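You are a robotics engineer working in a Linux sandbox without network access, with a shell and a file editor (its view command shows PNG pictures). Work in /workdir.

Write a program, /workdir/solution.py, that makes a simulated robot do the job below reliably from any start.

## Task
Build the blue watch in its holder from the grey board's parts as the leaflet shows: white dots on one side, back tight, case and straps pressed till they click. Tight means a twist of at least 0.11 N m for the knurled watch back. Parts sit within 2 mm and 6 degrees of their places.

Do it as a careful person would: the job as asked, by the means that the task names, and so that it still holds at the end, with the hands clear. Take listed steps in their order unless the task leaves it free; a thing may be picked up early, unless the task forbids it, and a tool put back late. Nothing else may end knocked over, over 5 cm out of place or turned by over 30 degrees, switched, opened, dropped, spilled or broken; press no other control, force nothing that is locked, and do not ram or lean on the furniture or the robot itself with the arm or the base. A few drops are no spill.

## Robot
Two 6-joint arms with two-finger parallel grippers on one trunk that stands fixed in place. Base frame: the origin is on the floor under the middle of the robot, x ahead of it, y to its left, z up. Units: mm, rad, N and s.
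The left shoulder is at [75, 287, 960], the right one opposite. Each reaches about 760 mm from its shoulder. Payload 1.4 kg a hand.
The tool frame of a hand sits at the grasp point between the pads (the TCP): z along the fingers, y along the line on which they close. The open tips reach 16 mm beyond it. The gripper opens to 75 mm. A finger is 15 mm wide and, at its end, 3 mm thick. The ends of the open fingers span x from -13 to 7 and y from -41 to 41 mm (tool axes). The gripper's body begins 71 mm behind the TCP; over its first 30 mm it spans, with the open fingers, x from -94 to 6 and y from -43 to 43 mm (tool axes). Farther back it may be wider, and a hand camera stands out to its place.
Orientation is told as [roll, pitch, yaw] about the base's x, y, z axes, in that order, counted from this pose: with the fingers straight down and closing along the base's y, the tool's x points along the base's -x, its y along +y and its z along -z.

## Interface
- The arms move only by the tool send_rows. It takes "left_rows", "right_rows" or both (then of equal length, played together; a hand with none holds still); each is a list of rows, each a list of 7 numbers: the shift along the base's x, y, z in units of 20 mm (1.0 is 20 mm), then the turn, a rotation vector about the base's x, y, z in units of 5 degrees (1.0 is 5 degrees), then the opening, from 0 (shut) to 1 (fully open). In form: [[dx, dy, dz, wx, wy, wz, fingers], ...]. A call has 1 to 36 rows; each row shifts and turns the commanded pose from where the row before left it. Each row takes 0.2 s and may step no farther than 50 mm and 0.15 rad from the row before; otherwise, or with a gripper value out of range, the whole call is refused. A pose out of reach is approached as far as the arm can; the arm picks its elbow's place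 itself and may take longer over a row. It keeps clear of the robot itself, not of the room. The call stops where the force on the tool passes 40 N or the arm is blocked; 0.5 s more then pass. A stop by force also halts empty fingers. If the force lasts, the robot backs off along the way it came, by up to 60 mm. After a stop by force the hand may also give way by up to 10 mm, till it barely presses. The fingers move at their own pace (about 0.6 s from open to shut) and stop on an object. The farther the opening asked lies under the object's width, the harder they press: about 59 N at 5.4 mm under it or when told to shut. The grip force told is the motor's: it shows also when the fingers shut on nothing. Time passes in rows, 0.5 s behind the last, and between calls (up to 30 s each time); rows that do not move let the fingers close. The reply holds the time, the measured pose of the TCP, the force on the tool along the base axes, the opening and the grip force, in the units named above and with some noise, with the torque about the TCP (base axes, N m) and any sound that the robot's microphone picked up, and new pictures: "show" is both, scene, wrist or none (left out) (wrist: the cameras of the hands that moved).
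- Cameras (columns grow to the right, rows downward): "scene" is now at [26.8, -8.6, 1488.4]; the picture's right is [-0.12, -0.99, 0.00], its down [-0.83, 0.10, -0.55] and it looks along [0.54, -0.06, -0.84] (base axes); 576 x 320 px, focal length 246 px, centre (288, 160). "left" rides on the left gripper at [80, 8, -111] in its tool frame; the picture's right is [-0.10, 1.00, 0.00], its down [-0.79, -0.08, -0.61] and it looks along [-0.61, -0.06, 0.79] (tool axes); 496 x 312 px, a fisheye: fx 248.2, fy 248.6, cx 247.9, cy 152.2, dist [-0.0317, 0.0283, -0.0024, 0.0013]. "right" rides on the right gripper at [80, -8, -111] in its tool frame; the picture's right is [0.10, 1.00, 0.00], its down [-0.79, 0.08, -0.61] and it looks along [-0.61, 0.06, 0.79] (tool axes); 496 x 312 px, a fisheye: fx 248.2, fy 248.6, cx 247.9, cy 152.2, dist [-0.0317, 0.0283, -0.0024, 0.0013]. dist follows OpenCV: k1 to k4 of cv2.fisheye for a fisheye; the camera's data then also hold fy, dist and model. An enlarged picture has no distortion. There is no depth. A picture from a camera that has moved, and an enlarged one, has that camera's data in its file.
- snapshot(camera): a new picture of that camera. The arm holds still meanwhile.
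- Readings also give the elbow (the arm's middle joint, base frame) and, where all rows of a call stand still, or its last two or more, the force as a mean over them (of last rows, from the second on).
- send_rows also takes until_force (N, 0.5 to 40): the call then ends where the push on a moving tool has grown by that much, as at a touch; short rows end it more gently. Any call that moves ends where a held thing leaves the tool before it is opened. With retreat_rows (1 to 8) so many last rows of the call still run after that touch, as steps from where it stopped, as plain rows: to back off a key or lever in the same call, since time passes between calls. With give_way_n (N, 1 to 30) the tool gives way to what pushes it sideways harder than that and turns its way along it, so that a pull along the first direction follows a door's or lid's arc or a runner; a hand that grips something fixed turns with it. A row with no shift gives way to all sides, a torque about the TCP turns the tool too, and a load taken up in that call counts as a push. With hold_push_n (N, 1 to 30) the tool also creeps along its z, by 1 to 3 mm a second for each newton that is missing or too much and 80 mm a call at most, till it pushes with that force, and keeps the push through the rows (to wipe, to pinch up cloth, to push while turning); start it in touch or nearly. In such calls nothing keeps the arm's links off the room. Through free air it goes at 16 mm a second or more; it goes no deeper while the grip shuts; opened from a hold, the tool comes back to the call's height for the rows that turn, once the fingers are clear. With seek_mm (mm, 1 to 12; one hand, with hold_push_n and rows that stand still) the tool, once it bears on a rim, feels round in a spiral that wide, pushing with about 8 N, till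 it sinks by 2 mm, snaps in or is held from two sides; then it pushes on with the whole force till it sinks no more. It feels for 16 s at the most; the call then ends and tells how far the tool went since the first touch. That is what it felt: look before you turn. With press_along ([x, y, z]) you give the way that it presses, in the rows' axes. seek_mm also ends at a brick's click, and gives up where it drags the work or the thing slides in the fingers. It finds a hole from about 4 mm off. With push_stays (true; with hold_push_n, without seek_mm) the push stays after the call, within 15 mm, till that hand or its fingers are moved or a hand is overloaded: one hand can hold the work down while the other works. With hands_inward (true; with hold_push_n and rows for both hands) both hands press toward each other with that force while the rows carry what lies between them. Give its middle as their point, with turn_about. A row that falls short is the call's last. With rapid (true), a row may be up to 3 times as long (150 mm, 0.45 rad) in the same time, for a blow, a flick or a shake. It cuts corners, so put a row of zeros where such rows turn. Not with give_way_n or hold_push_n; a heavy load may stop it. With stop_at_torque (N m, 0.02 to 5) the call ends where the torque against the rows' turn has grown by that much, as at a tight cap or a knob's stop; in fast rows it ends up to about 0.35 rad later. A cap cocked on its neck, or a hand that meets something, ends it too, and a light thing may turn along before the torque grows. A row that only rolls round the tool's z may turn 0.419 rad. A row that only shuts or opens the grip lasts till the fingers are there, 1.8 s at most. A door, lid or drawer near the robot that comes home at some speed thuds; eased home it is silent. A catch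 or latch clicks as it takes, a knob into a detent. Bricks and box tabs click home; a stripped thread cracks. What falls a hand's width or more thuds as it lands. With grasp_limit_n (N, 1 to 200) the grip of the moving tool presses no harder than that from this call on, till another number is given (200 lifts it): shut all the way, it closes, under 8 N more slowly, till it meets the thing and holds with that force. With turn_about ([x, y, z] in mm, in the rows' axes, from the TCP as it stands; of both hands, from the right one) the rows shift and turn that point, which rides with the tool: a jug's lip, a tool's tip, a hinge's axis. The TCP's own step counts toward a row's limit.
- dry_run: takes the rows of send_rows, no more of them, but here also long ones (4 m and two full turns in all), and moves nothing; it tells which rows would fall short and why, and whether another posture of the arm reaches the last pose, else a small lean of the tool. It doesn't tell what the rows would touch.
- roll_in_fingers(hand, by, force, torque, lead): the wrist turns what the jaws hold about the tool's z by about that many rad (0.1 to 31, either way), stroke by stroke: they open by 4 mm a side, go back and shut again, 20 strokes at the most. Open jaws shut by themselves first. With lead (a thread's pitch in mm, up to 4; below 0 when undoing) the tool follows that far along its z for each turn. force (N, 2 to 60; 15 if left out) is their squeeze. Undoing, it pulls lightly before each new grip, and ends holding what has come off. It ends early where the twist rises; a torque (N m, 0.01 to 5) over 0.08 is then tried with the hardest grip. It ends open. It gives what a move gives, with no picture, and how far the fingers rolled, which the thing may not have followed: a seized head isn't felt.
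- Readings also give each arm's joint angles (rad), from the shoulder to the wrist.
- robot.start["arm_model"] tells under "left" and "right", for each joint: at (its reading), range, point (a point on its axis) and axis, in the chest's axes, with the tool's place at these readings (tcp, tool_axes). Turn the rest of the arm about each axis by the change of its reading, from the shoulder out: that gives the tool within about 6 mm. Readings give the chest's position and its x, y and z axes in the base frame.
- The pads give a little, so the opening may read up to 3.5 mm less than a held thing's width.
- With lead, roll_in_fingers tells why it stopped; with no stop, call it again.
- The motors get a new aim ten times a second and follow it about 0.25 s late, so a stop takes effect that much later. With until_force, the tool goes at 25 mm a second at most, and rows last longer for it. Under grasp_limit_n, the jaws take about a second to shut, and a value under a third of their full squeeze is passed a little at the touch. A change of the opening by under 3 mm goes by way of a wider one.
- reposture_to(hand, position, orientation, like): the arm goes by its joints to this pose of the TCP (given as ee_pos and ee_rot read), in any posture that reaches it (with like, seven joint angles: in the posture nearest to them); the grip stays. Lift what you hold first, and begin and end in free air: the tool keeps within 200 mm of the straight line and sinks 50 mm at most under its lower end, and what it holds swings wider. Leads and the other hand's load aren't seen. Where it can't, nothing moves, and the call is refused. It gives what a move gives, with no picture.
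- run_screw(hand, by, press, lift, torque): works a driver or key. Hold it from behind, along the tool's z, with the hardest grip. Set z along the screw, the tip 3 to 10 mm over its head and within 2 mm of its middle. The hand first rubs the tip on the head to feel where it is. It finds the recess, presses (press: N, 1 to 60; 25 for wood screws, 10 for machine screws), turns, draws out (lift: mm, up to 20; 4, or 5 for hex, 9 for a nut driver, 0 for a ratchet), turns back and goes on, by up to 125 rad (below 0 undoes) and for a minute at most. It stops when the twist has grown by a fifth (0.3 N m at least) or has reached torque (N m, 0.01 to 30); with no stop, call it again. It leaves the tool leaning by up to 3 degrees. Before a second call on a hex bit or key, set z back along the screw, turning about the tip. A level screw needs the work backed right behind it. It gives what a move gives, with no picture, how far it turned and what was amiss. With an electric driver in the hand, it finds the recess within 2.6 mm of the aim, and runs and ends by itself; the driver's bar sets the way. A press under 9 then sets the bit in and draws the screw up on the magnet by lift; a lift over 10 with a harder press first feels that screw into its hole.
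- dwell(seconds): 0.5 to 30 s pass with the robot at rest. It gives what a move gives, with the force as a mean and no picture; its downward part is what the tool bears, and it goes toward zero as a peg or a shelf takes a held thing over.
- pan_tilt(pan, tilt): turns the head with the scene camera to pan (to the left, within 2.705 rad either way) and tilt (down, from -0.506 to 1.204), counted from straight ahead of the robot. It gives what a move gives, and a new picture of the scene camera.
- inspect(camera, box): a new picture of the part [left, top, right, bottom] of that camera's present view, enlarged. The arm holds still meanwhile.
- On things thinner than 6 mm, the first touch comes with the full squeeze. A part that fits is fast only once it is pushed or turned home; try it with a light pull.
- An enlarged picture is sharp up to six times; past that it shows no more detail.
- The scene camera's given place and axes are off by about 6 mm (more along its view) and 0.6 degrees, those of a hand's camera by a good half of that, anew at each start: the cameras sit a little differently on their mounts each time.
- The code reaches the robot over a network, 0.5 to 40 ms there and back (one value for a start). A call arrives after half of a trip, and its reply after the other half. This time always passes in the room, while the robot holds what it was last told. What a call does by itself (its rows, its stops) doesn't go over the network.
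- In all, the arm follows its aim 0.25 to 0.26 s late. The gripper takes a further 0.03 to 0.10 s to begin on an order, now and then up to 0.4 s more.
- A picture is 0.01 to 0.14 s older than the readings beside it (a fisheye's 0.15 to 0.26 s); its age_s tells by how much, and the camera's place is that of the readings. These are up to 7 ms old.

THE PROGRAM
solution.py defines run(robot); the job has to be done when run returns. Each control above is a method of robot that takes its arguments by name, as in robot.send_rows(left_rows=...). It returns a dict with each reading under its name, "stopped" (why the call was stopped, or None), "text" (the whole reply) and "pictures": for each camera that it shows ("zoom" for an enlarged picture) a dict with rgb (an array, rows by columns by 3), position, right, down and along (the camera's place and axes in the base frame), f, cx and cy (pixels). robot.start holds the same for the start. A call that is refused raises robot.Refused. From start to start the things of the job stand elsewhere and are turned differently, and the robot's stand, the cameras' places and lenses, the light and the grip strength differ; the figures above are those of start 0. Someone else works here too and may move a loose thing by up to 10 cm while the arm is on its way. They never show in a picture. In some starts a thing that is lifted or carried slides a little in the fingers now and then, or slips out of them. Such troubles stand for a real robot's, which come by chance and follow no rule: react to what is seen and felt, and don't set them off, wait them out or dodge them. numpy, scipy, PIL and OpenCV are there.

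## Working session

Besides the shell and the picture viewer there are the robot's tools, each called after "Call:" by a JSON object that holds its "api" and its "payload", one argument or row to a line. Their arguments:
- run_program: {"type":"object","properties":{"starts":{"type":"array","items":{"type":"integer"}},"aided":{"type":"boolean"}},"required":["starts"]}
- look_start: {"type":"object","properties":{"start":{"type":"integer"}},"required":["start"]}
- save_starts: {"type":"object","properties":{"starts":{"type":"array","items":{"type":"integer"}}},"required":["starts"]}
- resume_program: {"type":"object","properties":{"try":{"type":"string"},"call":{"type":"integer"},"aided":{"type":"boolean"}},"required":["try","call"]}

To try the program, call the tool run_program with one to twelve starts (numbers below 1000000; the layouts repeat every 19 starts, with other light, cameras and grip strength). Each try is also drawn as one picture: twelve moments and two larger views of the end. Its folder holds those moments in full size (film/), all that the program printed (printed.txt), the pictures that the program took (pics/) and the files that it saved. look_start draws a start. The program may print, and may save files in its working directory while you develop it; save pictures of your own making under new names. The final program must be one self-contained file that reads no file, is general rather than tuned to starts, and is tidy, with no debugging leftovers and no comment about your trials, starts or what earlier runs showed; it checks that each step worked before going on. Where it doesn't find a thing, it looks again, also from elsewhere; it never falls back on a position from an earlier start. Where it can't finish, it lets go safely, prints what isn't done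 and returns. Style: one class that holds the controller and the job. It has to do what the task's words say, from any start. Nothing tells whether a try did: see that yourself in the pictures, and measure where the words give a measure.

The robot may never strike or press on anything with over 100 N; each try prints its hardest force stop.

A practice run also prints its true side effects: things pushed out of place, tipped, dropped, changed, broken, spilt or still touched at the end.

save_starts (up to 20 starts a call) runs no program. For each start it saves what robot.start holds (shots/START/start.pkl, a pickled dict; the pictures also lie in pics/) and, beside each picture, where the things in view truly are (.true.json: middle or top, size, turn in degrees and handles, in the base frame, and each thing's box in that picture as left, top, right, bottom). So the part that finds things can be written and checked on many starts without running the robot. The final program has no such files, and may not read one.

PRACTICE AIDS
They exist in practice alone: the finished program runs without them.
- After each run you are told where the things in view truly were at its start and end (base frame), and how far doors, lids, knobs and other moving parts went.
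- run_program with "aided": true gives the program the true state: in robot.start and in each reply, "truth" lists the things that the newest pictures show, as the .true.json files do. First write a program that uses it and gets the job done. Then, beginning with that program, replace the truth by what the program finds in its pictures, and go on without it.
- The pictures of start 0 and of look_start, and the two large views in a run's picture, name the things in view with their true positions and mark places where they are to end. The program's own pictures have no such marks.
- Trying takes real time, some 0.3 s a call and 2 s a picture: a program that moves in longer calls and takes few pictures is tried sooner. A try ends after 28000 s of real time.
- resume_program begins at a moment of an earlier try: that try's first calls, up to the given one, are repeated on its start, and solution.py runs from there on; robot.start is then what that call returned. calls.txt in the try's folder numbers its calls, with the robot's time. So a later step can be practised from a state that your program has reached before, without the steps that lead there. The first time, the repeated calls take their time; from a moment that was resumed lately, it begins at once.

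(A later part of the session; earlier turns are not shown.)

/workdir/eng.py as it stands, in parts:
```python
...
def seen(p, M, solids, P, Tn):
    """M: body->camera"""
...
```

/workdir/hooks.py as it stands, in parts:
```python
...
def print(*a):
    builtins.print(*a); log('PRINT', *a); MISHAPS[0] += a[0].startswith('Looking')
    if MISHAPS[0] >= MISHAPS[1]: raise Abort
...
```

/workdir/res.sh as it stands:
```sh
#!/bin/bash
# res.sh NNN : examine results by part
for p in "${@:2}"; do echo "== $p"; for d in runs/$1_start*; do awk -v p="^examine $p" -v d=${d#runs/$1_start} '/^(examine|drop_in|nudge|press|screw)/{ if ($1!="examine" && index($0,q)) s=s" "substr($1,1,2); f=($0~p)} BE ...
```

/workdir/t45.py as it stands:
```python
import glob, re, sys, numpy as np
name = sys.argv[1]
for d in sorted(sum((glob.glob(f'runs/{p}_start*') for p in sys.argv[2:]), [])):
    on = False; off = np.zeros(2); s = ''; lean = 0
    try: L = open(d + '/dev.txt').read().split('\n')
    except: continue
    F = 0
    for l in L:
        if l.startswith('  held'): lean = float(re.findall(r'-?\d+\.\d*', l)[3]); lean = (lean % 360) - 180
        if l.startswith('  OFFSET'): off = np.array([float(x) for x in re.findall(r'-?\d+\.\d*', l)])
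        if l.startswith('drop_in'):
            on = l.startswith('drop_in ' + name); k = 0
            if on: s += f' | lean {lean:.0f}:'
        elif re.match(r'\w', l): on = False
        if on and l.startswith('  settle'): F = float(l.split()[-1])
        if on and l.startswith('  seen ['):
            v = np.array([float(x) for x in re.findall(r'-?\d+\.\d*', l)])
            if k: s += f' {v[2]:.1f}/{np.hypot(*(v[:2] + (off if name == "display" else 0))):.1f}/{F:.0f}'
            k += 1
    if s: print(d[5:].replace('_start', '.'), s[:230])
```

Call:
{"api": "run_program", "payload": {
  "starts": [38,39,40,41,42,43,44,45,46,47,48,49]
}}

```text
start 38: the program ran to its end; ended at 2335 s after 1456 calls; force stops 0; side effects: none; picture: runs/043_start38/film.png
truly, at the start (base frame, mm): orange bezel middle [578.0, -78.0, 797.0], turned -100.0 degrees; round display board middle [549.0, -245.0, 798.0], turned -100.0 degrees; yellow retaining ring middle [512.0, -66.0, 797.0], turned -100.0 degrees; blue watch case middle [421.0, -99.0, 792.0], turned 133.0 degrees; knurled watch back middle [499.0, -140.0, 798.0], turned -100.0 degrees; buckle strap middle [485.0, -223.0, 797.0], turned -100.0 degrees; holed strap middle [443.0, -168.0, 797.0], turned 80.0 degrees; watch kit board middle [509.0, -152.0, 787.0], turned -100.0 degrees; watch holder middle [460.0, 160.0, 793.0], turned -90.0 degrees; case back middle [680.0, -270.0, 785.0], turned -90.0 degrees; circuit board middle [685.0, -205.0, 790.0], turned -55.0 degrees; open watch head middle [685.0, -205.0, 789.0], turned -90.0 degrees; watch leaflet middle [629.0, 238.0, 913.0], turned -84.0 degrees; smudged case back middle [680.0, -318.0, 785.0], turned -90.0 degrees; circuit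 board middle [690.0, -150.0, 790.0], turned -90.0 degrees; open watch head middle [690.0, -150.0, 789.0], turned -90.0 degrees
truly, at the end (base frame, mm): orange bezel middle [460.0, 159.0, 798.0], turned 165.0 degrees; yellow retaining ring middle [460.0, 159.0, 804.0], turned -70.0 degrees; blue watch case middle [460.0, 159.0, 803.0], turned -90.0 degrees; knurled watch back middle [460.0, 159.0, 810.0], turned 139.0 degrees; buckle strap middle [460.0, 93.0, 806.0], turned -90.0 degrees; holed strap middle [460.0, 238.0, 806.0], turned -91.0 degrees; watch holder middle [460.0, 160.0, 793.0], turned -90.0 degrees
truly, parts that move: top gift box lid turns from 0 (shut) to 150 (open) degrees: -0 at the start, -0 to -0 on the way, -0 at the end; press ram slides from 0 (shut) to 42 (open) mm: 0 at the start, 0 to 0 on the way, 0 at the end; press lever turns from 0 (shut) to 90 (open) degrees: -0 at the start, -0 to -0 on the way, -0 at the end
Looking again, since the display does not go home.
The watch is built.

start 39: the program ran to its end; ended at 1419 s after 892 calls; force stops 0; side effects: none; picture: runs/043_start39/film.png
truly, at the start (base frame, mm): orange bezel middle [510.0, -34.0, 797.0], turned -89.0 degrees; round display board middle [514.0, -204.0, 798.0], turned -89.0 degrees; yellow retaining ring middle [443.0, -36.0, 797.0], turned -89.0 degrees; blue watch case middle [405.0, -383.0, 786.0], turned -21.0 degrees; knurled watch back middle [445.0, -111.0, 798.0], turned -89.0 degrees; buckle strap middle [447.0, -195.0, 797.0], turned -89.0 degrees; holed strap middle [396.0, -149.0, 797.0], turned 91.0 degrees; watch holder middle [410.0, 160.0, 793.0], turned -90.0 degrees; watch kit board middle [457.0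, -121.0, 787.0], turned -89.0 degrees; watch leaflet middle [592.0, 276.0, 913.0], turned -96.0 degrees
truly, at the end (base frame, mm): orange bezel middle [410.0, 160.0, 798.0], turned -178.0 degrees; round display board middle [410.0, 159.0, 802.0], turned -90.0 degrees; yellow retaining ring middle [410.0, 160.0, 804.0], turned -134.0 degrees; blue watch case middle [410.0, 160.0, 803.0], turned -89.0 degrees; knurled watch back middle [410.0, 160.0, 810.0], turned -177.0 degrees; buckle strap middle [411.0, 93.0, 806.0], turned -90.0 degrees; holed strap middle [409.0, 239.0, 806.0], turned -90.0 degrees; watch leaflet middle [592.0, 276.0, 913.0], turned -96.0 degrees; watch holder middle [410.0, 160.0, 793.0], turned -90.0 degrees; test jig power switch middle [645.0, 641.0, 827.0], slid to 0.0 (shut 0.0, open 12.0)
truly, parts that move: test jig power switch slides from 0 (shut) to 12 (open) mm: 0 at the start, 0 to 0 on the way, 0 at the end; press ram slides from 0 (shut) to 42 (open) mm: 0 at the start, 0 to 0 on the way, 0 at the end; first part of the holed strap turns from -40 (shut) to 40 (open) degrees: 0.3 at the start, 0.3 to 0.3 on the way, 0.3 at the end; press lever turns from 0 (shut) to 90 (open) degrees: -0 at the start, -0 to -0 on the way, -0 at the end
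The watch is built.

start 40: the program ran to its end; ended at 1200 s after 759 calls; force stops 0; side effects: none; picture: runs/043_start40/film.png
truly, at the start (base frame, mm): orange bezel middle [510.0, -40.0, 797.0], turned -90.0 degrees; round display board middle [510.0, -210.0, 798.0], turned -90.0 degrees; yellow retaining ring middle [443.0, -40.0, 797.0], turned -90.0 degrees; blue watch case middle [477.0, -375.0, 786.0], turned -160.0 degrees; knurled watch back middle [443.0, -115.0, 798.0], turned -90.0 degrees; buckle strap middle [443.0, -199.0, 797.0], turned -90.0 degrees; holed strap middle [393.0, -152.0, 797.0], turned 90.0 degrees; watch holder middle [410.0, 160.0, 793.0], turned -90.0 degrees; watch kit board middle [455.0, -125.0, 787.0], turned -90.0 degrees; watch leaflet middle [596.0, 244.0, 913.0], turned -87.0 degrees
truly, at the end (base frame, mm): orange bezel middle [410.0, 159.0, 798.0], turned -148.0 degrees; round display board middle [410.0, 159.0, 802.0], turned -89.0 degrees; yellow retaining ring middle [410.0, 159.0, 804.0], turned -136.0 degrees; blue watch case middle [410.0, 159.0, 803.0], turned -90.0 degrees; knurled watch back middle [410.0, 159.0, 810.0], turned 44.0 degrees; buckle strap middle [410.0, 93.0, 806.0], turned -90.0 degrees; holed strap middle [412.0, 238.0, 806.0], turned -92.0 degrees; watch holder middle [410.0, 160.0, 793.0], turned -90.0 degrees; watch leaflet middle [596.0, 244.0, 913.0], turned -87.0 degrees; test jig power switch middle [645.0, 641.0, 827.0], slid to 0.0 (shut 0.0, open 12.0)
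truly, parts that move: test jig power switch slides from 0 (shut) to 12 (open) mm: 0 at the start, 0 to 0 on the way, 0 at the end; bottom gift box lid turns from 0 (shut) to 150 (open) degrees: -0 at the start, -0 to -0 on the way, -0 at the end; top gift box lid turns from 0 (shut) to 150 (open) degrees: -0 at the start, -0 to -0 on the way, -0 at the end; press ram slides from 0 (shut) to 42 (open) mm: 0 at the start, 0 to 0 on the way, 0 at the end; press lever turns from 0 (shut) to 90 (open) degrees: -0 at the start, -0 to -0 on the way, -0 at the end
The watch is built.

start 41: the program ran to its end; ended at 1651 s after 1018 calls; force stops 0; side effects: none; picture: runs/043_start41/film.png
truly, at the start (base frame, mm): orange bezel middle [563.0, -102.0, 797.0], turned -95.0 degrees; round display board middle [549.0, -272.0, 798.0], turned -95.0 degrees; yellow retaining ring middle [495.0, -97.0, 798.0], turned -95.0 degrees; blue watch case middle [458.0, -87.0, 795.0], turned 5.0 degrees; knurled watch back middle [490.0, -172.0, 798.0], turned -95.0 degrees; buckle strap middle [483.0, -256.0, 797.0], turned -95.0 degrees; holed strap middle [437.0, -205.0, 797.0], turned 85.0 degrees; watch holder middle [460.0, 160.0, 793.0], turned -90.0 degrees; watch kit board middle [501.0, -183.0, 787.0], turned -95.0 degrees
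truly, at the end (base frame, mm): orange bezel middle [460.0, 161.0, 798.0], turned 150.0 degrees; round display board middle [460.0, 161.0, 802.0], turned -91.0 degrees; blue watch case middle [460.0, 161.0, 803.0], turned 91.0 degrees; knurled watch back middle [460.0, 161.0, 810.0], turned -134.0 degrees; buckle strap middle [460.0, 95.0, 805.0], turned -91.0 degrees; holed strap middle [459.0, 240.0, 805.0], turned -90.0 degrees; watch holder middle [460.0, 160.0, 793.0], turned -90.0 degrees; watch leaflet middle [653.0, 296.0, 913.0], turned -90.0 degrees
truly, parts that move: bottom gift box lid turns from 0 (shut) to 150 (open) degrees: -0 at the start, -0 to -0 on the way, -0 at the end; top gift box lid turns from 0 (shut) to 150 (open) degrees: -0 at the start, -0 to -0 on the way, -0 at the end; press ram slides from 0 (shut) to 42 (open) mm: 0 at the start, 0 to 0 on the way, 0 at the end; brass wool slides from 0 (shut) to 10 (open) mm: -0 at the start, -0 to -0 on the way, -0 at the end
The watch is built.

start 42: the program ran to its end; ended at 1332 s after 867 calls; force stops 0; side effects: none; picture: runs/043_start42/film.png
truly, at the start (base frame, mm): orange bezel middle [494.0, -42.0, 797.0], turned -80.0 degrees; round display board middle [522.0, -210.0, 798.0], turned -80.0 degrees; yellow retaining ring middle [428.0, -53.0, 797.0], turned -80.0 degrees; blue watch case middle [362.0, -53.0, 792.0], turned 144.0 degrees; knurled watch back middle [440.0, -127.0, 798.0], turned -80.0 degrees; buckle strap middle [454.0, -211.0, 797.0], turned -80.0 degrees; holed strap middle [397.0, -172.0, 797.0], turned 100.0 degrees; watch holder middle [410.0, 210.0, 793.0], turned -90.0 degrees; watch kit board middle [454.0, -135.0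, 787.0], turned -80.0 degrees; watch leaflet middle [606.0, 335.0, 913.0], turned -81.0 degrees
truly, at the end (base frame, mm): orange bezel middle [410.0, 210.0, 798.0], turned -138.0 degrees; round display board middle [410.0, 210.0, 802.0], turned -88.0 degrees; yellow retaining ring middle [410.0, 210.0, 804.0], turned -116.0 degrees; blue watch case middle [410.0, 210.0, 803.0], turned -91.0 degrees; knurled watch back middle [410.0, 210.0, 810.0], turned -106.0 degrees; buckle strap middle [409.0, 143.0, 806.0], turned -91.0 degrees; holed strap middle [411.0, 289.0, 806.0], turned -91.0 degrees; watch holder middle [410.0, 210.0, 793.0], turned -90.0 degrees; watch leaflet middle [606.0, 335.0, 913.0], turned -81.0 degrees
truly, parts that move: bottom gift box lid turns from 0 (shut) to 150 (open) degrees: -0 at the start, -0 to -0 on the way, -0 at the end; top gift box lid turns from 0 (shut) to 150 (open) degrees: -0 at the start, -0 to -0 on the way, -0 at the end
The watch is built.

start 43: the program ran to its end; ended at 1622 s after 1005 calls; force stops 0; side effects: none; picture: runs/043_start43/film.png
truly, at the start (base frame, mm): orange bezel middle [557.0, -149.0, 797.0], turned -90.0 degrees; round display board middle [556.0, -319.0, 798.0], turned -90.0 degrees; yellow retaining ring middle [490.0, -148.0, 797.0], turned -90.0 degrees; blue watch case middle [414.0, -341.0, 792.0], turned 103.0 degrees; knurled watch back middle [489.0, -223.0, 798.0], turned -90.0 degrees; buckle strap middle [489.0, -307.0, 797.0], turned -90.0 degrees; holed strap middle [439.0, -260.0, 797.0], turned 90.0 degrees; watch holder middle [460.0, 110.0, 793.0], turned -90.0 degrees; watch leaflet middle [671.0, 178.0, 913.0], turned -95.0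 degrees; watch kit board middle [501.0, -233.0, 787.0], turned -90.0 degrees
truly, at the end (base frame, mm): orange bezel middle [460.0, 110.0, 798.0], turned -165.0 degrees; round display board middle [460.0, 110.0, 802.0], turned -93.0 degrees; blue watch case middle [460.0, 110.0, 803.0], turned -90.0 degrees; knurled watch back middle [460.0, 110.0, 810.0], turned 116.0 degrees; buckle strap middle [461.0, 44.0, 806.0], turned -89.0 degrees; holed strap middle [459.0, 189.0, 806.0], turned -89.0 degrees
truly, parts that move: top gift box lid turns from 0 (shut) to 150 (open) degrees: -0 at the start, -0 to -0 on the way, -0 at the end
Looking again, since the ring is not where it was.
The watch is built.

start 44: the program ran to its end; ended at 1779 s after 1018 calls; force stops 0; side effects: none; picture: runs/043_start44/film.png
truly, at the start (base frame, mm): orange bezel middle [528.0, -136.0, 797.0], turned -90.0 degrees; round display board middle [529.0, -306.0, 798.0], turned -90.0 degrees; yellow retaining ring middle [461.0, -137.0, 797.0], turned -90.0 degrees; blue watch case middle [463.0, -427.0, 786.0], turned 135.0 degrees; knurled watch back middle [462.0, -212.0, 798.0], turned -90.0 degrees; buckle strap middle [462.0, -296.0, 797.0], turned -90.0 degrees; holed strap middle [412.0, -249.0, 797.0], turned 90.0 degrees; watch holder middle [410.0, 60.0, 793.0], turned -90.0 degrees; watch kit board middle [474.0, -222.0, 787.0], turned -90.0 degrees; watch leaflet middle [623.0, 175.0, 913.0], turned -88.0 degrees
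truly, at the end (base frame, mm): orange bezel middle [410.0, 59.0, 798.0], turned -31.0 degrees; round display board middle [410.0, 59.0, 802.0], turned -91.0 degrees; blue watch case middle [410.0, 59.0, 803.0], turned -91.0 degrees; knurled watch back middle [410.0, 59.0, 810.0], turned -16.0 degrees; buckle strap middle [409.0, -7.0, 806.0], turned -91.0 degrees; holed strap middle [359.0, 125.0, 783.0], turned -92.0 degrees; watch holder middle [410.0, 60.0, 793.0], turned -90.0 degrees; watch leaflet middle [623.0, 175.0, 913.0], turned -88.0 degrees; watch kit board middle [473.0, -222.0, 787.0], turned -90.0 degrees; antistatic brush middle [669.0, -175.0, 786.0], turned 0.0 degrees; circuit board middle [640.0, -250.0, 790.0], turned -90.0 degrees; open watch head middle [640.0, -250.0, 789.0], turned -90.0 degrees
truly, parts that move: test jig power switch slides from 0 (shut) to 12 (open) mm: 0 at the start, 0 to 0 on the way, 0 at the end; test jig erase button slides from 0 (shut) to 2 (open) mm: -0 at the start, -0 to -0 on the way, -0 at the end; bottom gift box lid turns from 0 (shut) to 150 (open) degrees: -0 at the start, -0 to -0 on the way, -0 at the end; top gift box lid turns from 0 (shut) to 150 (open) degrees: -0 at the start, -0 to -0 on the way, -0 at the end
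Looking again, since the holed strap slipped out of the left hand.
Looking again, since the holed strap is not where it was.
Looking again, since the left hand missed the holed strap.
dev abort

start 45: the program ran to its end; ended at 1842 s after 1157 calls; force stops 0; side effects: none; picture: runs/043_start45/film.png
truly, at the start (base frame, mm): orange bezel middle [556.0, -96.0, 797.0], turned -91.0 degrees; round display board middle [553.0, -266.0, 798.0], turned -91.0 degrees; yellow retaining ring middle [489.0, -95.0, 797.0], turned -91.0 degrees; blue watch case middle [570.0, -437.0, 786.0], turned 37.0 degrees; knurled watch back middle [488.0, -170.0, 798.0], turned -91.0 degrees; buckle strap middle [486.0, -254.0, 797.0], turned -91.0 degrees; holed strap middle [437.0, -206.0, 797.0], turned 89.0 degrees; watch holder middle [460.0, 110.0, 793.0], turned -90.0 degrees; watch kit board middle [499.0, -180.0, 787.0], turned -91.0 degrees; watch leaflet middle [641.0, 193.0, 913.0], turned -87.0 degrees
truly, at the end (base frame, mm): orange bezel middle [460.0, 110.0, 798.0], turned -134.0 degrees; round display board middle [460.0, 110.0, 802.0], turned -86.0 degrees; blue watch case middle [460.0, 110.0, 803.0], turned -91.0 degrees; knurled watch back middle [460.0, 110.0, 810.0], turned -134.0 degrees; buckle strap middle [459.0, 44.0, 806.0], turned -90.0 degrees; holed strap middle [461.0, 189.0, 806.0], turned -91.0 degrees
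truly, parts that move: bottom gift box lid turns from 0 (shut) to 150 (open) degrees: -0 at the start, -0 to -0 on the way, -0 at the end; top gift box lid turns from 0 (shut) to 150 (open) degrees: -0 at the start, -0 to -0 on the way, -0 at the end; press ram slides from 0 (shut) to 42 (open) mm: 0 at the start, 0 to 0 on the way, 0 at the end
The watch is built.

start 46: the program ran to its end; ended at 1329 s after 832 calls; force stops 0; side effects: none; picture: runs/043_start46/film.png
truly, at the start (base frame, mm): orange bezel middle [551.0, 21.0, 797.0], turned -90.0 degrees; round display board middle [552.0, -149.0, 798.0], turned -90.0 degrees; yellow retaining ring middle [484.0, 21.0, 797.0], turned -90.0 degrees; blue watch case middle [545.0, -248.0, 786.0], turned 56.0 degrees; knurled watch back middle [484.0, -54.0, 798.0], turned -90.0 degrees; buckle strap middle [485.0, -138.0, 797.0], turned -90.0 degrees; holed strap middle [435.0, -91.0, 797.0], turned 90.0 degrees; watch holder middle [460.0, 210.0, 793.0], turned -90.0 degrees; watch kit board middle [496.0, -64.0, 787.0], turned -90.0 degrees; watch leaflet middle [646.0, 340.0, 913.0], turned -80.0 degrees
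truly, at the end (base frame, mm): orange bezel middle [460.0, 211.0, 798.0], turned -151.0 degrees; round display board middle [460.0, 211.0, 802.0], turned -92.0 degrees; blue watch case middle [460.0, 211.0, 803.0], turned -91.0 degrees; knurled watch back middle [460.0, 211.0, 810.0], turned 42.0 degrees; buckle strap middle [459.0, 144.0, 806.0], turned -92.0 degrees; holed strap middle [462.0, 290.0, 806.0], turned -91.0 degrees; watch holder middle [460.0, 210.0, 793.0], turned -90.0 degrees; watch leaflet middle [646.0, 340.0, 913.0], turned -80.0 degrees
truly, parts that move: bottom gift box lid turns from 0 (shut) to 150 (open) degrees: -0 at the start, -0 to -0 on the way, -0 at the end; top gift box lid turns from 0 (shut) to 150 (open) degrees: -0 at the start, -0 to -0 on the way, -0 at the end; press ram slides from 0 (shut) to 42 (open) mm: 0 at the start, 0 to 0 on the way, 0 at the end; press lever turns from 0 (shut) to 90 (open) degrees: -0 at the start, -0 to -0 on the way, -0 at the end
The watch is built.

start 47: the program ran to its end; ended at 1561 s after 978 calls; force stops 0; side effects: none; picture: runs/043_start47/film.png
truly, at the start (base frame, mm): orange bezel middle [565.0, -126.0, 797.0], turned -85.0 degrees; round display board middle [579.0, -295.0, 798.0], turned -85.0 degrees; yellow retaining ring middle [499.0, -131.0, 797.0], turned -85.0 degrees; blue watch case middle [421.0, -284.0, 791.0], turned 58.0 degrees; knurled watch back middle [505.0, -206.0, 798.0], turned -85.0 degrees; buckle strap middle [511.0, -290.0, 797.0], turned -85.0 degrees; holed strap middle [458.0, -247.0, 797.0], turned 95.0 degrees; watch holder middle [460.0, 110.0, 793.0], turned -90.0 degrees; watch leaflet middle [643.0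, 165.0, 913.0], turned -80.0 degrees; watch kit board middle [517.0, -215.0, 787.0], turned -85.0 degrees
truly, at the end (base frame, mm): orange bezel middle [460.0, 110.0, 798.0], turned -75.0 degrees; round display board middle [460.0, 110.0, 802.0], turned -86.0 degrees; blue watch case middle [460.0, 110.0, 803.0], turned -89.0 degrees; knurled watch back middle [460.0, 110.0, 810.0], turned 138.0 degrees; buckle strap middle [461.0, 44.0, 806.0], turned -90.0 degrees; holed strap middle [460.0, 189.0, 806.0], turned -90.0 degrees
truly, parts that move: top gift box lid turns from 0 (shut) to 150 (open) degrees: -0 at the start, -0 to -0 on the way, -0 at the end
The watch is built.

start 48: the program ran to its end; ended at 1439 s after 862 calls; force stops 0; side effects: none; picture: runs/043_start48/film.png
truly, at the start (base frame, mm): orange bezel middle [512.0, -148.0, 797.0], turned -89.0 degrees; round display board middle [516.0, -318.0, 798.0], turned -89.0 degrees; yellow retaining ring middle [445.0, -149.0, 797.0], turned -89.0 degrees; blue watch case middle [356.0, -219.0, 791.0], turned -62.0 degrees; knurled watch back middle [447.0, -224.0, 798.0], turned -89.0 degrees; buckle strap middle [449.0, -309.0, 797.0], turned -89.0 degrees; holed strap middle [398.0, -263.0, 797.0], turned 91.0 degrees; watch holder middle [410.0, 110.0, 793.0], turned -90.0 degrees; watch kit board middle [459.0, -234.0, 787.0], turned -89.0 degrees; case back middle [630.0, -320.0, 785.0], turned -90.0 degrees; watch leaflet middle [582.0, 220.0, 913.0], turned -94.0 degrees; smudged case back middle [630.0, -368.0, 785.0], turned -90.0 degrees; circuit board middle [635.0, -255.0, 790.0], turned -55.0 degrees; open watch head middle [635.0, -255.0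, 789.0], turned -90.0 degrees; circuit board middle [640.0, -200.0, 790.0], turned -90.0 degrees; open watch head middle [640.0, -200.0, 789.0], turned -90.0 degrees
truly, at the end (base frame, mm): orange bezel middle [410.0, 110.0, 798.0], turned -166.0 degrees; round display board middle [410.0, 110.0, 802.0], turned -91.0 degrees; yellow retaining ring middle [410.0, 110.0, 804.0], turned 119.0 degrees; blue watch case middle [410.0, 110.0, 803.0], turned -89.0 degrees; knurled watch back middle [410.0, 110.0, 810.0], turned 0.0 degrees; buckle strap middle [411.0, 44.0, 806.0], turned -89.0 degrees; holed strap middle [409.0, 189.0, 806.0], turned -90.0 degrees; watch kit board middle [459.0, -234.0, 787.0], turned -89.0 degrees; test jig power switch middle [645.0, 591.0, 827.0], slid to 0.0 (shut 0.0, open 12.0); watch leaflet middle [582.0, 220.0, 913.0], turned -94.0 degrees
truly, parts that move: test jig power switch slides from 0 (shut) to 12 (open) mm: 0 at the start, 0 to 0 on the way, 0 at the end; top gift box lid turns from 0 (shut) to 150 (open) degrees: -0 at the start, -0 to -0 on the way, -0 at the end
The watch is built.

start 49: the program ran to its end; ended at 1627 s after 1080 calls; force stops 0; side effects: none; picture: runs/043_start49/film.png
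truly, at the start (base frame, mm): orange bezel middle [555.0, -44.0, 797.0], turned -87.0 degrees; round display board middle [563.0, -214.0, 798.0], turned -87.0 degrees; yellow retaining ring middle [488.0, -47.0, 797.0], turned -87.0 degrees; blue watch case middle [425.0, -365.0, 786.0], turned -121.0 degrees; knurled watch back middle [492.0, -122.0, 798.0], turned -87.0 degrees; buckle strap middle [495.0, -206.0, 797.0], turned -87.0 degrees; holed strap middle [443.0, -161.0, 797.0], turned 93.0 degrees; watch holder middle [460.0, 160.0, 793.0], turned -90.0 degrees; watch kit board middle [504.0, -131.0, 787.0], turned -87.0 degrees
truly, at the end (base frame, mm): orange bezel middle [460.0, 161.0, 798.0], turned 149.0 degrees; blue watch case middle [460.0, 161.0, 803.0], turned -89.0 degrees; knurled watch back middle [460.0, 161.0, 810.0], turned 179.0 degrees; buckle strap middle [460.0, 95.0, 806.0], turned -91.0 degrees; holed strap middle [461.0, 240.0, 806.0], turned -92.0 degrees; watch holder middle [460.0, 160.0, 793.0], turned -90.0 degrees
truly, parts that move: bottom gift box lid turns from 0 (shut) to 150 (open) degrees: -0 at the start, -0 to -0 on the way, -0 at the end
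The watch is built.
```

```bash
cd /workdir && grep -n "case" runs/043_start41/dev.txt | grep -v seen | head -50 | cut -c1-210
```

```text
24:spot case @call 18 t=75.4 real 232
25:   [7] search case n=36 r=(155, 290) score 1.10 [458.29 -88.38 783.  ] rpy[-0.   0.  94.7] moved [-29.52  95.2    0.  ] 4.7s
26:   [8] search case n=36 r=(155, 290) score 1.06 [458.34 -88.29 783.  ] rpy[-0.   0.  93.4] moved [ -29.46 -204.7     0.  ] 7.7s
27:   [9] search case n=36 r=(155, 290) score 0.83 [ 642.19 -224.59  783.  ] rpy[   0.    -0.  -179.2] moved [154.39 209.     0.  ] 6.5s
28:   [10] search case n=36 r=(155, 290) score 1.30 [649.83 -95.65 783.02] rpy[   0.    -0.  -112.8] moved [ 162.03 -254.73    0.02] 3.7s
29:   [11] search case n=36 r=(155, 290) score 1.42 [457.18 -82.95 782.99] rpy[ -0.    0.  -78.6] moved [-30.62 100.64  -0.01] 4.3s
79:mount case @call 129 t=256.7 real 433
82:take right case @call 133 t=270.9 real 445
84:   [23] search case n=49 r=25 score 1.54 [453.45 -88.18 785.87] rpy[  9.8  -1.2 -85. ] moved [-1.99 -2.86 -0.13] 2.5s
85:   [23] search case n=189 r=25 score 1.54 [453.46 -88.18 785.87] rpy[  9.8  -1.2 -85. ] moved [-1.99 -2.86 -0.13] 23.8s
87:   [24] search case n=9 r=8 score 1.56 [454.55 -90.34 785.73] rpy[  9.9  -1.5 -85.2] moved [ 1.1  -2.16 -0.14] 3.1s
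88:   [24] search case n=81 r=8 score 1.58 [454.47 -90.49 784.23] rpy[  7.3  -1.2 -85.4] moved [ 1.01 -2.32 -1.64] 11.6s
93:   [25] search case n=1 r=2.5 score 1.34 [407.4    0.58 812.39] rpy[ 2.5  0.8 30.9] moved [-0.51  0.73  1.62] 0.6s
96:   [26] search case n=1 r=15 score 1.21 [406.73   0.65 779.97] rpy[ 0.  -0.  28.9] moved [-1.51 -0.41 -0.03] 0.9s
99:take left case @call 171 t=351.3 real 550
101:   [27] search case n=49 r=25 score 1.63 [402.14  -1.39 782.57] rpy[-0.8  0.  29.1] moved [-4.6  -2.05  2.6 ] 7.3s
102:   [27] search case n=189 r=25 score 1.63 [402.14  -1.39 782.57] rpy[-0.8  0.  29.1] moved [-4.6  -2.05  2.6 ] 30.8s
104:   [28] search case n=9 r=8 score 1.65 [406.44   0.43 779.87] rpy[-0.7 -0.  28.9] moved [-0.3  -0.22 -0.11] 1.0s
105:   [28] search case n=81 r=8 score 1.65 [406.44   0.43 779.87] rpy[-0.7 -0.  28.9] moved [-0.3  -0.22 -0.1 ] 4.2s
109:drop_in case @call 197 t=400.5 real 623
111:   [29] search case n=1 r=2.5 score 1.45 [450.2  157.66 813.13] rpy[-0.6  0.8  0.1] moved [-0.05  0.33 -0.14] 0.3s
115:   [30] search case n=1 r=2.5 score 1.43 [451.95 159.74 803.39] rpy[-0.5  0.3  0.4] moved [0.   0.01 0.04] 0.3s
119:   [31] search case n=1 r=2.5 score 1.45 [453.38 159.67 802.46] rpy[-0.5 -0.1  0.7] moved [-0.   -0.01 -0.02] 0.4s
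123:   [32] search case n=1 r=2.5 score 1.46 [452.65 159.38 801.74] rpy[-0.6  0.1  0.5] moved [-0.03 -0.05 -0.04] 0.1s
127:examine case @call 212 t=418.2 real 652
132:   [33, 34] search case n=2 r=1.5 score 1.54 [452.46 159.33 798.01] rpy[ 0.  -0.   0.5] moved [-0.33  0.25 -0.54] 0.7s
133:   [33, 34] search case n=27 r=8 score 1.54 [452.46 159.33 798.  ] rpy[ 0.  -0.   0.5] moved [-0.33  0.25 -3.85] 8.9s
135:press case 1.7 28.0 @call 224 t=434.5 real 680
143:examine case @call 243 t=457.7 real 701
148:   [37, 38] search case n=2 r=1.5 score 1.53 [452.4  159.35 796.77] rpy[-0.1 -0.1  0.4] moved [-0.06  0.01 -1.78] 0.9s
150:  TRUTH {'holder': None, 'bezel': None, 'case': None}
180:   [45] search case n=1 r=2 score 1.41 [452.37 159.35 796.85] rpy[ 0.  -0.   0.4] moved [-0.42  0.27 -0.  ] 0.6s
185:   [46] search case n=1 r=2 score 1.29 [452.33 159.4  796.81] rpy[0.  0.  0.4] moved [-0.46  0.32 -0.04] 0.7s
190:   [47] search case n=1 r=2 score 1.33 [452.27 159.4  796.83] rpy[-0.   0.   0.4] moved [-0.53  0.32 -0.02] 0.5s
195:   [48] search case n=1 r=2 score 1.33 [452.28 159.41 796.84] rpy[-0.  -0.   0.5] moved [-0.51  0.33 -0.01] 0.4s
201:   [49] search case n=1 r=2 score 1.55 [452.39 159.33 796.8 ] rpy[-0.  -0.1  0.4] moved [-0.4   0.25 -0.05] 0.3s
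204:   [50] search case n=1 r=2 score 1.40 [452.36 159.39 796.85] rpy[-0.  -0.   0.5] moved [-0.44  0.31 -0.  ] 0.4s
209:  TRUTH {'holder': None, 'bezel': None, 'case': None, 'display': None}
239:   [57] search case n=1 r=2 score 1.48 [452.36 159.31 796.89] rpy[-0.   0.   0.4] moved [-0.43  0.22  0.04] 0.9s
244:   [58] search case n=1 r=2 score 1.43 [452.34 159.33 796.8 ] rpy[0.  0.  0.4] moved [-0.45  0.25 -0.05] 0.6s
249:   [59] search case n=1 r=2 score 1.45 [452.41 159.38 796.86] rpy[-0.  -0.   0.4] moved [-0.39  0.3   0.01] 0.9s
255:   [60] search case n=1 r=2 score 1.55 [452.41 159.26 796.76] rpy[-0.  -0.1  0.4] moved [-0.38  0.18 -0.09] 0.7s
258:   [61] search case n=1 r=2 score 1.41 [452.41 159.35 796.84] rpy[ 0.  -0.   0.5] moved [-0.38  0.26 -0.01] 0.6s
263:  TRUTH {'holder': None, 'bezel': None, 'case': None, 'display': None, 'ring': None}
293:   [68] search case n=1 r=2 score 1.50 [452.43 159.2  796.89] rpy[0.  0.  0.5] moved [-0.37  0.11  0.04] 0.4s
298:   [69] search case n=1 r=2 score 1.37 [452.36 159.35 796.84] rpy[ 0.  -0.   0.5] moved [-0.43  0.27 -0.01] 0.2s
303:   [70] search case n=1 r=2 score 1.41 [452.31 159.37 796.85] rpy[-0.  -0.   0.4] moved [-0.48  0.29  0.  ] 0.2s
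308:   [71] search case n=1 r=2 score 1.42 [452.34 159.3  796.83] rpy[0.  0.  0.5] moved [-0.46  0.22 -0.02] 0.2s
313:   [72] search case n=1 r=2 score 1.46 [452.36 159.33 796.84] rpy[-0.  -0.   0.5] moved [-0.43  0.24 -0.01] 0.2s
319:   [73] search case n=1 r=2 score 1.44 [452.72 159.12 796.76] rpy[ 0.  -0.   0.4] moved [-0.08  0.04 -0.09] 0.8s
```

```bash
cd /workdir && ./res.sh 043 display ring; python3 t45.py display 043
```

```text
== display
38: dr F[-0.3 -0.3 1.6 4.4 -5.2 -1.1]  nu pr F[-0.3 -0.3 1.4 4. -4.3 -1.2]  nu pr F[-0.3 -0.2 1.3 3.9 -4.1 -0.8]  nu pr F[-0.3 -0.2 1.3 3.8 -4. -0.9]  nu pr F[-0.3 -0.2 1.3 3.7 -4. -0.2]  nu pr F[-0.6 1.4 2.3 2.2 -0.9 0.7]  nu pr F[-0.4 -0.1 1.3 3.7 -4. -0.2]  nu pr F[-0.3 -0.1 1.3 3.2 -3.8 -0.6]  nu pr F[-0.4 0. 1.2 3.4 -3.9 0.3]  nu pr F[-0.4 0. 1.3 3.1 -3.8 0.2]  nu pr F[-0.4 0. 1.2 3.3 -3.8 0.
39: dr T[-0.4 0.2 0.4 0.4 -0.1 -0. ] 
40: dr T[0.2 -0.1 0.3 0.2 -0.3 1. ] 
41: dr T[0. -0.5 0.4 0.3 -0.5 -1.4] 
42: dr T[-0.4 -0.3 0.2 0.3 -0.4 -1. ] 
43: dr T[0.3 -0.1 0.4 0.4 -0.4 -1.3] 
44: dr T[-0.1 0.4 0.4 0.4 -0.4 0.5] 
45: dr F[-0.5 0.1 1.8 -1.7 -6.9 3.8]  nu pr F[-0.4 0.1 1.7 -1.7 -6.7 3.6]  nu pr F[-0.4 0.1 1.4 -2. -4.6 3.7]  nu pr F[-0.3 0. 1.3 -1.9 -4.8 3.5]  nu pr F[-0.4 0. 1.3 -2.1 -4.8 3.3]  nu pr F[-0.3 -0.1 0.3 0.1 -0.1 2.6] 
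46: dr F[-0.1 -0.2 0.3 0.2 -0.4 -1.9]  nu pr T[-0.5 -0.1 0.3 0.2 -0.3 0.1] 
47: dr F[-0. 0.3 0.4 0.4 -0.3 -2. ]  nu pr T[0.2 0.2 0.3 0.4 -0.1 1.2] 
48: dr T[-0. -0.3 0.4 0.4 -0.4 -1.2] 
49: dr F[-0.2 -0.2 1.3 4.2 -2.8 0.4]  nu pr T[-0.4 -0.2 0.3 0.4 -0. 0.6] 
== ring
38: dr T[0.2 -0. 0.1 0.1 0.2 -0. ] 
39: dr T[-0. -0.3 0.1 -0.1 -0.1 -0. ] 
40: dr T[0.3 0.3 0. -0. -0.1 -0. ] 
41: dr T[-0.2 0.2 0. -0.1 -0.1 -0. ] 
42: dr T[-0.1 0.3 0.1 0.3 0.1 -0. ] 
43: dr T[-0.1 0.2 0.1 0.1 0. -0. ] 
44: dr T[0.2 0.3 0.1 0. -0.1 0. ] 
45: dr T[-0.1 0.2 0.1 0.1 0. -0. ] 
46: dr T[0. 0.2 0.1 0. -0.2 -0. ] 
47: dr T[0.1 -0. 0.1 0.2 0. -0. ] 
48: dr T[-0.1 -0. 0.1 0. 0.1 -0. ] 
49: dr T[0.5 -0.2 0.1 0.2 0.1 0. ] 
043.38  | lean 0: 14.0/0.5/0 12.0/0.4/-1
043.39  | lean -0: 15.0/1.1/0 11.6/0.7/0 12.1/0.4/-0
043.40  | lean -0: 11.8/0.9/-1 13.2/0.3/-0
043.41  | lean 1: 15.3/0.9/0 13.7/0.7/0 13.1/0.5/0
043.42  | lean 1: 13.4/1.3/1 13.5/1.3/0 14.6/0.3/0
043.43  | lean 0: 13.9/1.4/-1 14.0/0.9/-0 14.1/1.3/-0 13.0/0.1/-0
043.44  | lean -0: 13.6/1.0/-0 13.1/0.3/-1
043.45  | lean 0: 12.8/1.3/-1 15.0/0.3/-0
043.46  | lean 0: 14.2/1.4/0 13.5/0.4/0
043.47  | lean 0: 14.1/1.7/0 13.1/0.2/-1
043.48  | lean -0: 14.3/1.6/0 12.8/0.3/1
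043.49  | lean 0: 14.8/1.2/0 12.1/1.0/1 12.1/0.8/2 12.2/0.8/1 12.1/0.2/2
```

```bash
cd /workdir && cat > t54.py <<'E'
"""display drops: last aim, movement in release, first result"""
import glob, re, sys, numpy as np
np.set_printoptions(suppress=True, precision=1, linewidth=200, sign=' ')
num = lambda l: np.array([float(x) for x in re.findall(r'-?\d+\.\d*', l)])
rows = []
for d in sorted(sum((glob.glob(f'runs/{p}_start*') for p in sys.argv[1:]), [])):
    try: L = open(d + '/dev.txt').read().split('\n')
    except: continue
    on = 0; off = np.zeros(2); seen = mv = None
    for l in L:
        if l.startswith('  OFFSET'): off = num(l)
        if l.startswith('  held'): held = num(l)
        if l.startswith('drop_in display'): on = 1
        if on == 1 and l.startswith('  seen ['): seen = num(l)[:6]
        if on == 1 and l.startswith('  moved in'): mv = num(l); on = 2
        if on == 2 and l.startswith('  RESULT'):
            r = num(l)[:6]; on = 0; seen[:2] += off
            t = np.hypot(*r[3:5]); rows.append((t, f"{d[5:].replace('_start', '.'):7} aim {seen} mv {mv[:3]} heldz {held[2]:.1f} res {r[:3]} tilt {t:.1f} high {np.degrees(np.arctan2(r[3], -r[4])):.0f}"))
for t, s in sorted(rows, reverse=True): print(re.sub(r' +', ' ', s))
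E
python3 t54.py 038 039 040 041 042 043
```

```text
040.9 aim [-0.4 -0.4 16.6 -0.1 -0.4 -0.4] mv [-3.8 0.5 0.7] heldz 16.7 res [-2.3 -1.3 7.1] tilt 16.3 high -133
043.45 aim [-0. -0.3 15. -1. -0.6 0. ] mv [ 0.8 -0.6 0.6] heldz 19.2 res [-0.5 0.1 1.8] tilt 7.1 high -14
043.38 aim [ 0.1 0.4 12. 0.1 0.5 -0.7] mv [ 0. 0.1 0. ] heldz 17.9 res [-0.3 -0.3 1.6] tilt 6.8 high 40
038.3 aim [ 0. 0.1 12.6 -0.3 -0.8 -0.2] mv [ 0.5 -0.4 0.1] heldz 16.7 res [ 0.1 -0.4 1.5] tilt 6.5 high 76
040.3 aim [-0.4 -0.2 12.9 0.3 -0.1 1. ] mv [-0.5 0.1 0.1] heldz 17.5 res [-0. 1.7 1.5] tilt 6.5 high -117
041.16 aim [-0.3 -0.4 13.7 -1.6 0.3 0.4] mv [-0.8 1.4 -0.4] heldz 18.8 res [ 0.1 -0. 1.6] tilt 6.4 high 126
042.20 aim [ 0.8 0.3 13.5 -0. -0.2 0.6] mv [ 0. -0.1 0. ] heldz 17.2 res [ 0.1 0. 1.4] tilt 5.2 high 130
038.4 aim [-0.1 0.2 13. 0.2 -0.6 0. ] mv [-1.9 0.8 -1.2] heldz 17.2 res [-0.3 -0.1 1.4] tilt 5.2 high 58
043.49 aim [-0.1 0.1 12.1 -0.5 -0.1 0.4] mv [ 0.1 -1.1 0.1] heldz 19.2 res [-0.2 -0.2 1.3] tilt 5.0 high 56
040.7 aim [-0.2 0.3 12.5 -0.1 -0.2 1.4] mv [ 0.1 0.2 -0.1] heldz 18.1 res [-0.2 -0.1 1.3] tilt 5.0 high 56
042.24 aim [-0.5 -1.9 14.5 -1.9 -0.7 0.3] mv [-0.7 0.5 -0.3] heldz 17.6 res [-0.1 0.6 1.6] tilt 4.5 high -62
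038.5 aim [ 0.1 -0.3 12.5 -0.5 -0.7 0.4] mv [ 0.1 -0.3 -0.6] heldz 17.8 res [-0.1 0.4 1.6] tilt 4.5 high -130
041.2 aim [ 0.2 0.4 12.6 -0.1 0.1 0.4] mv [-0.1 0.4 0.1] heldz 17.4 res [-0.2 0.7 2. ] tilt 3.9 high -61
042.36 aim [-0.3 0.7 14.3 -0.2 -0.5 0.9] mv [ 0.7 -0.5 0.1] heldz 17.4 res [ 0.2 0.3 1.3] tilt 3.0 high -123
041.15 aim [ 0.1 0.2 12. 0.1 -0.4 0.1] mv [-0.1 -0.1 -0.1] heldz 17.9 res [-0.1 -0.4 0.5] tilt 1.0 high 79
040.11 aim [ 0.2 0.4 14.3 -0.2 -1.3 0.7] mv [ 0.1 -0.3 0.5] heldz 20.0 res [-0. 0.6 0.4] tilt 0.8 high 30
041.5 aim [ 0.2 0.1 15.1 -0.1 -1. -0.5] mv [-0.3 0.1 -0.3] heldz 16.6 res [-0.5 0. 0.4] tilt 0.7 high 27
041.0 aim [ 0.1 -0.1 13.2 -0.1 0.3 -0.3] mv [ 3. 0.4 0.4] heldz 17.8 res [-0.1 -0.1 0.3] tilt 0.7 high 27
041.4 aim [ 0.1 0.4 12.7 0.2 0.4 -0.3] mv [-0. -0.1 -0. ] heldz 16.8 res [-0. -0.2 0.4] tilt 0.6 high 72
043.41 aim [ 0.3 0.3 13.1 -0.7 -0.6 -0.8] mv [-0.1 0.7 -0.7] heldz 18.4 res [ 0. -0.5 0.4] tilt 0.6 high 31
042.32 aim [-1. 0.8 12.1 0.2 0.1 -0.4] mv [ 1.5 -0.8 -0.6] heldz 17.2 res [ 0.3 0.1 0.3] tilt 0.6 high 59
043.48 aim [ 0.1 0.3 12.8 0. -1.1 -0.7] mv [ 0.2 0. -0.1] heldz 17.4 res [-0. -0.3 0.4] tilt 0.6 high 45
043.44 aim [ 0.1 0.3 13.1 0.2 -0.8 0.3] mv [ 0. 0.1 0.1] heldz 17.2 res [-0.1 0.4 0.4] tilt 0.6 high 45
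043.43 aim [ 0. -0.1 13. -0.1 -0.3 -0.3] mv [-0. 0.2 0. ] heldz 17.1 res [ 0.3 -0.1 0.4] tilt 0.6 high 45
040.6 aim [ 0.3 -0.4 14.5 0.2 -1.2 0.1] mv [-0.6 1.7 -3.3] heldz 17.7 res [ 0.1 0.2 0.2] tilt 0.6 high 45
042.1 aim [-0.4 -0.2 13.5 0.5 -0.8 0.8] mv [ 0.1 0.2 -0.1] heldz 17.5 res [-0.3 -0.2 0.4] tilt 0.5 high 68
040.17 aim [ 0.2 -0. 14.6 -0.7 -0.1 1. ] mv [ 0.1 0.2 0. ] heldz 19.3 res [ 0. 0.2 0.4] tilt 0.5 high 68
040.13 aim [-0.3 0.5 14.8 -1.5 -1.1 0.6] mv [-2.5 -0.3 0.4] heldz 18.6 res [-0. 0.4 0.4] tilt 0.5 high 22
040.10 aim [ 0.1 -0.6 15.4 -1.4 0.9 -0.5] mv [ 0.4 -0.3 -0.1] heldz 16.6 res [ 0.3 0.1 0.4] tilt 0.5 high 68
043.47 aim [ 0.2 -0.1 13.1 0.1 -1.2 -0.4] mv [ 0.3 -0.3 0. ] heldz 17.0 res [-0. 0.3 0.4] tilt 0.5 high 53
043.42 aim [ 0.3 0.1 14.6 -1. 0.4 0.2] mv [ 0.4 -0.6 -0. ] heldz 17.6 res [-0.4 -0.3 0.2] tilt 0.5 high 37
042.26 aim [ 0.5 -0. 13.3 -0.4 -0.3 0.1] mv [-0.5 -0.3 0.1] heldz 16.6 res [-0. -0.3 0.2] tilt 0.5 high 37
041.9 aim [-0.2 -0.4 14.7 -0. -0. 0.2] mv [ 0.2 0.3 -0.1] heldz 16.8 res [-0. -0.4 0.3] tilt 0.5 high 53
041.17 aim [ 0.4 0.2 12.5 0.4 -1.5 0.3] mv [-0.2 -0.4 0.1] heldz 17.6 res [-0.6 0.2 0.4] tilt 0.5 high 53
040.18 aim [ 0.2 -0.2 14.4 0.5 -0.5 -0.2] mv [-0.1 0.2 -0.1] heldz 17.9 res [-0.1 0.4 0.4] tilt 0.5 high 53
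043.46 aim [ 0. 0.4 13.5 -0.1 -0.6 -0.4] mv [-0. 0.1 -0.1] heldz 17.5 res [-0.1 -0.2 0.3] tilt 0.4 high 27
038.0 aim [-0.4 0.1 14.3 -0.2 -0.3 0.2] mv [ 0.2 0.3 -0.4] heldz 17.8 res [ 0.1 0.1 0.2] tilt 0.4 high 27
042.37 aim [ 1.3 0. 13.9 0.6 0.7 0.2] mv [ 1.4 -0.4 -0.4] heldz 16.9 res [ 0.1 0.2 0.3] tilt 0.4 high 45
043.39 aim [ 0.4 0.2 12.1 -0.6 -0. 0.2] mv [-0.1 -0.3 0.2] heldz 17.2 res [-0.4 0.2 0.4] tilt 0.4 high 76
042.33 aim [-0.3 -0.8 13.7 0.7 0. -0.5] mv [ 1.6 -0.2 0.1] heldz 17.2 res [ 0.3 -0.1 0.3] tilt 0.4 high 76
040.12 aim [ 0.1 -0.1 14.6 0.4 -0.1 0.1] mv [ 0. 0. -0.1] heldz 17.5 res [ 0.5 0.2 0.4] tilt 0.4 high 76
041.8 aim [-0.3 0.3 12.8 -1.4 -1.3 -0.6] mv [ 0.3 0.1 0.1] heldz 17.1 res [-0.1 1.2 0.3] tilt 0.4 high 0
041.10 aim [ 0.5 -0.4 15.3 0.4 -0. 0.2] mv [ 0.4 0.4 -0.1] heldz 17.4 res [-0.1 -0.4 0.3] tilt 0.4 high 90
043.40 aim [-0.1 0.3 13.2 -0.1 -0.7 0.2] mv [ 0.1 0.1 0. ] heldz 17.1 res [ 0.2 -0.1 0.3] tilt 0.4 high 34
042.23 aim [-0.3 -0.5 13.2 -0.2 -0.2 0.8] mv [-0.1 -0.1 -0.1] heldz 16.9 res [-0.4 0.1 0.4] tilt 0.4 high 56
040.16 aim [-0.3 0.1 12.3 -0.9 0.4 -0.2] mv [ 0. 0. 0.] heldz 18.5 res [-0.2 0.2 0.3] tilt 0.4 high 34
041.14 aim [ 0.1 -0.1 12.5 0.4 -0.9 0.2] mv [ 0.3 -0.1 0. ] heldz 17.5 res [-0.5 0.1 0.4] tilt 0.3 high 45
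038.8 aim [ 0.4 -0.5 13.6 -0.3 -1.1 0. ] mv [-0.1 -0.1 0.2] heldz 17.7 res [-0.4 -0.2 0.2] tilt 0.2 high 27
038.14 aim [-0.3 0.1 13.5 0.5 0.1 -0.1] mv [-0.1 -0.1 -0.2] heldz 17.5 res [ 0.4 0.3 0.3] tilt 0.2 high 117
042.22 aim [ 0.1 -1. 13.6 -1.1 0.1 -0.2] mv [ 0.4 -0.6 -0.1] heldz 20.2 res [-0.4 0.1 0.4] tilt 0.1 high -45
042.30 aim [-0.4 0.1 16.1 -0.2 0.3 -0.3] mv [ 1.4 -0.3 0.4] heldz 16.9 res [-0.1 0.2 0.5] tilt 0.1 high -0
```

```bash
cd /workdir && grep -E "^(nudge|examine display|  RESULT|  clicked|PRINT|mount)" runs/043_start38/dev.txt | awk '/mount display/{f=1} /mount ring/{f=0} f' | grep -v "^examine" | cut -c1-170
```

```text
mount display @call 250 t=431.2 real 595
  RESULT False [-0.3 -0.3  1.6  4.4 -5.2 -1.1] true None
nudge display 0 @call 368 t=606.3 real 857
  clicked False F [1.8, -0.6, 4.6] tip [ 1.09 -0.   10.67] rpy[  0.6   0.3 -10. ]
  clicked False F [0.6, 0.8, 0.9] tip [-3.31 -3.43 10.86] rpy[  0.8   0.4 -10.1]
  RESULT False [-0.3 -0.3  1.4  4.  -4.3 -1.2] true None
nudge display 1 @call 399 t=662.5 real 976
  clicked False F [-1.2, 0.1, 7.7] tip [ 0.07 -0.15  9.1 ] rpy[ 0.4  1.2 -9.9]
  clicked False F [1.8, 0.2, 7.9] tip [-0.76 -3.8   8.88] rpy[0.3 0.6 4.2]
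  RESULT False [-0.3 -0.2  1.3  3.9 -4.1 -0.8] true None
nudge display 2 @call 441 t=729.4 real 1083
  clicked False F [-0.1, 0.8, 8.3] tip [-1.3  -0.44  8.51] rpy[ -0.4   1.3 -10. ]
  clicked False F [0.1, 4.6, 10.1] tip [-4.27 -1.48  8.9 ] rpy[ -0.2   1.3 -23.7]
  RESULT False [-0.3 -0.2  1.3  3.8 -4.  -0.9] true None
nudge display 3 @call 493 t=805.6 real 1208
  clicked False F [0.5, -0.5, 4.7] tip [0.04 0.27 9.12] rpy[ 0.2  0.9 -9.8]
  clicked False F [3.5, 0.6, 6.8] tip [-1.54 -3.4   9.02] rpy[0.  0.4 4.4]
  RESULT False [-0.3 -0.2  1.3  3.7 -4.  -0.2] true None
nudge display 4 @call 541 t=878.8 real 1318
  clicked False F [-0.6, 0.4, 6.1] tip [ 1.88 -0.86  8.9 ] rpy[  0.8   0.5 -10. ]
  clicked False F [1.0, 1.9, 7.5] tip [-1.59 -2.76  8.94] rpy[  1.2   0.5 -24.1]
  RESULT False [-0.6  1.4  2.3  2.2 -0.9  0.7] true None
nudge display 5 @call 591 t=953.5 real 1407
  clicked False F [0.9, -0.6, 9.9] tip [-0.91  0.19  9.16] rpy[ -0.6   0.7 -10.1]
  clicked False F [2.2, 0.9, 9.5] tip [ 0.69 -4.02  9.04] rpy[-0.9  0.4  4. ]
  RESULT False [-0.4 -0.1  1.3  3.7 -4.  -0.2] true None
nudge display 6 @call 630 t=1013.8 real 1504
  clicked False F [1.1, -1.1, 4.6] tip [ 0.18 -0.54  9.16] rpy[ -0.1   0.1 -10. ]
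  clicked False F [0.7, 2.5, 5.0] tip [-3.68 -2.88  9.5 ] rpy[  0.2   0.1 -24.1]
  RESULT False [-0.3 -0.1  1.3  3.2 -3.8 -0.6] true None
nudge display 7 @call 681 t=1088.4 real 1591
  clicked False F [-0.9, -0.4, 6.2] tip [ 1.54 -0.45  9.17] rpy[  0.4   0.6 -10.2]
  clicked False F [4.7, 0.3, 7.1] tip [-0.22 -3.17  9.34] rpy[0.3 0.3 3.9]
  RESULT False [-0.4  0.   1.2  3.4 -3.9  0.3] true None
nudge display 8 @call 739 t=1169.0 real 1689
  clicked False F [0.7, -0.3, 9.0] tip [-2.03 -0.18  8.68] rpy[  0.3   1.5 -10.1]
  clicked False F [1.3, 3.4, 8.8] tip [-5.21 -1.18  8.81] rpy[  0.7   1.5 -23.9]
PRINT Looking again, since the display does not go home.
mount display @call 797 t=1301.2 real 1852
  RESULT False [-0.4  0.   1.3  3.1 -3.8  0.2] true None
nudge display 0 @call 808 t=1319.8 real 1892
  clicked False F [-1.0, 1.0, 5.3] tip [0.93 0.53 9.32] rpy[  0.4   0.1 -10.2]
  clicked False F [-0.8, 2.3, 4.3] tip [-1.53 -1.6   9.26] rpy[  0.9  -0.5 -10. ]
  RESULT False [-0.4  0.   1.2  3.3 -3.8  0.6] true None
nudge display 1 @call 850 t=1383.0 real 1952
  clicked False F [-1.4, 0.2, 6.4] tip [0.2  0.62 8.04] rpy[  0.6   0.9 -10.2]
  clicked False F [2.8, -0.5, 7.6] tip [-2.66 -2.86  7.84] rpy[0.3 0.6 3.7]
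  RESULT True [-0.5 -0.1  0.2  0.3 -0.3  1.1] true None
```

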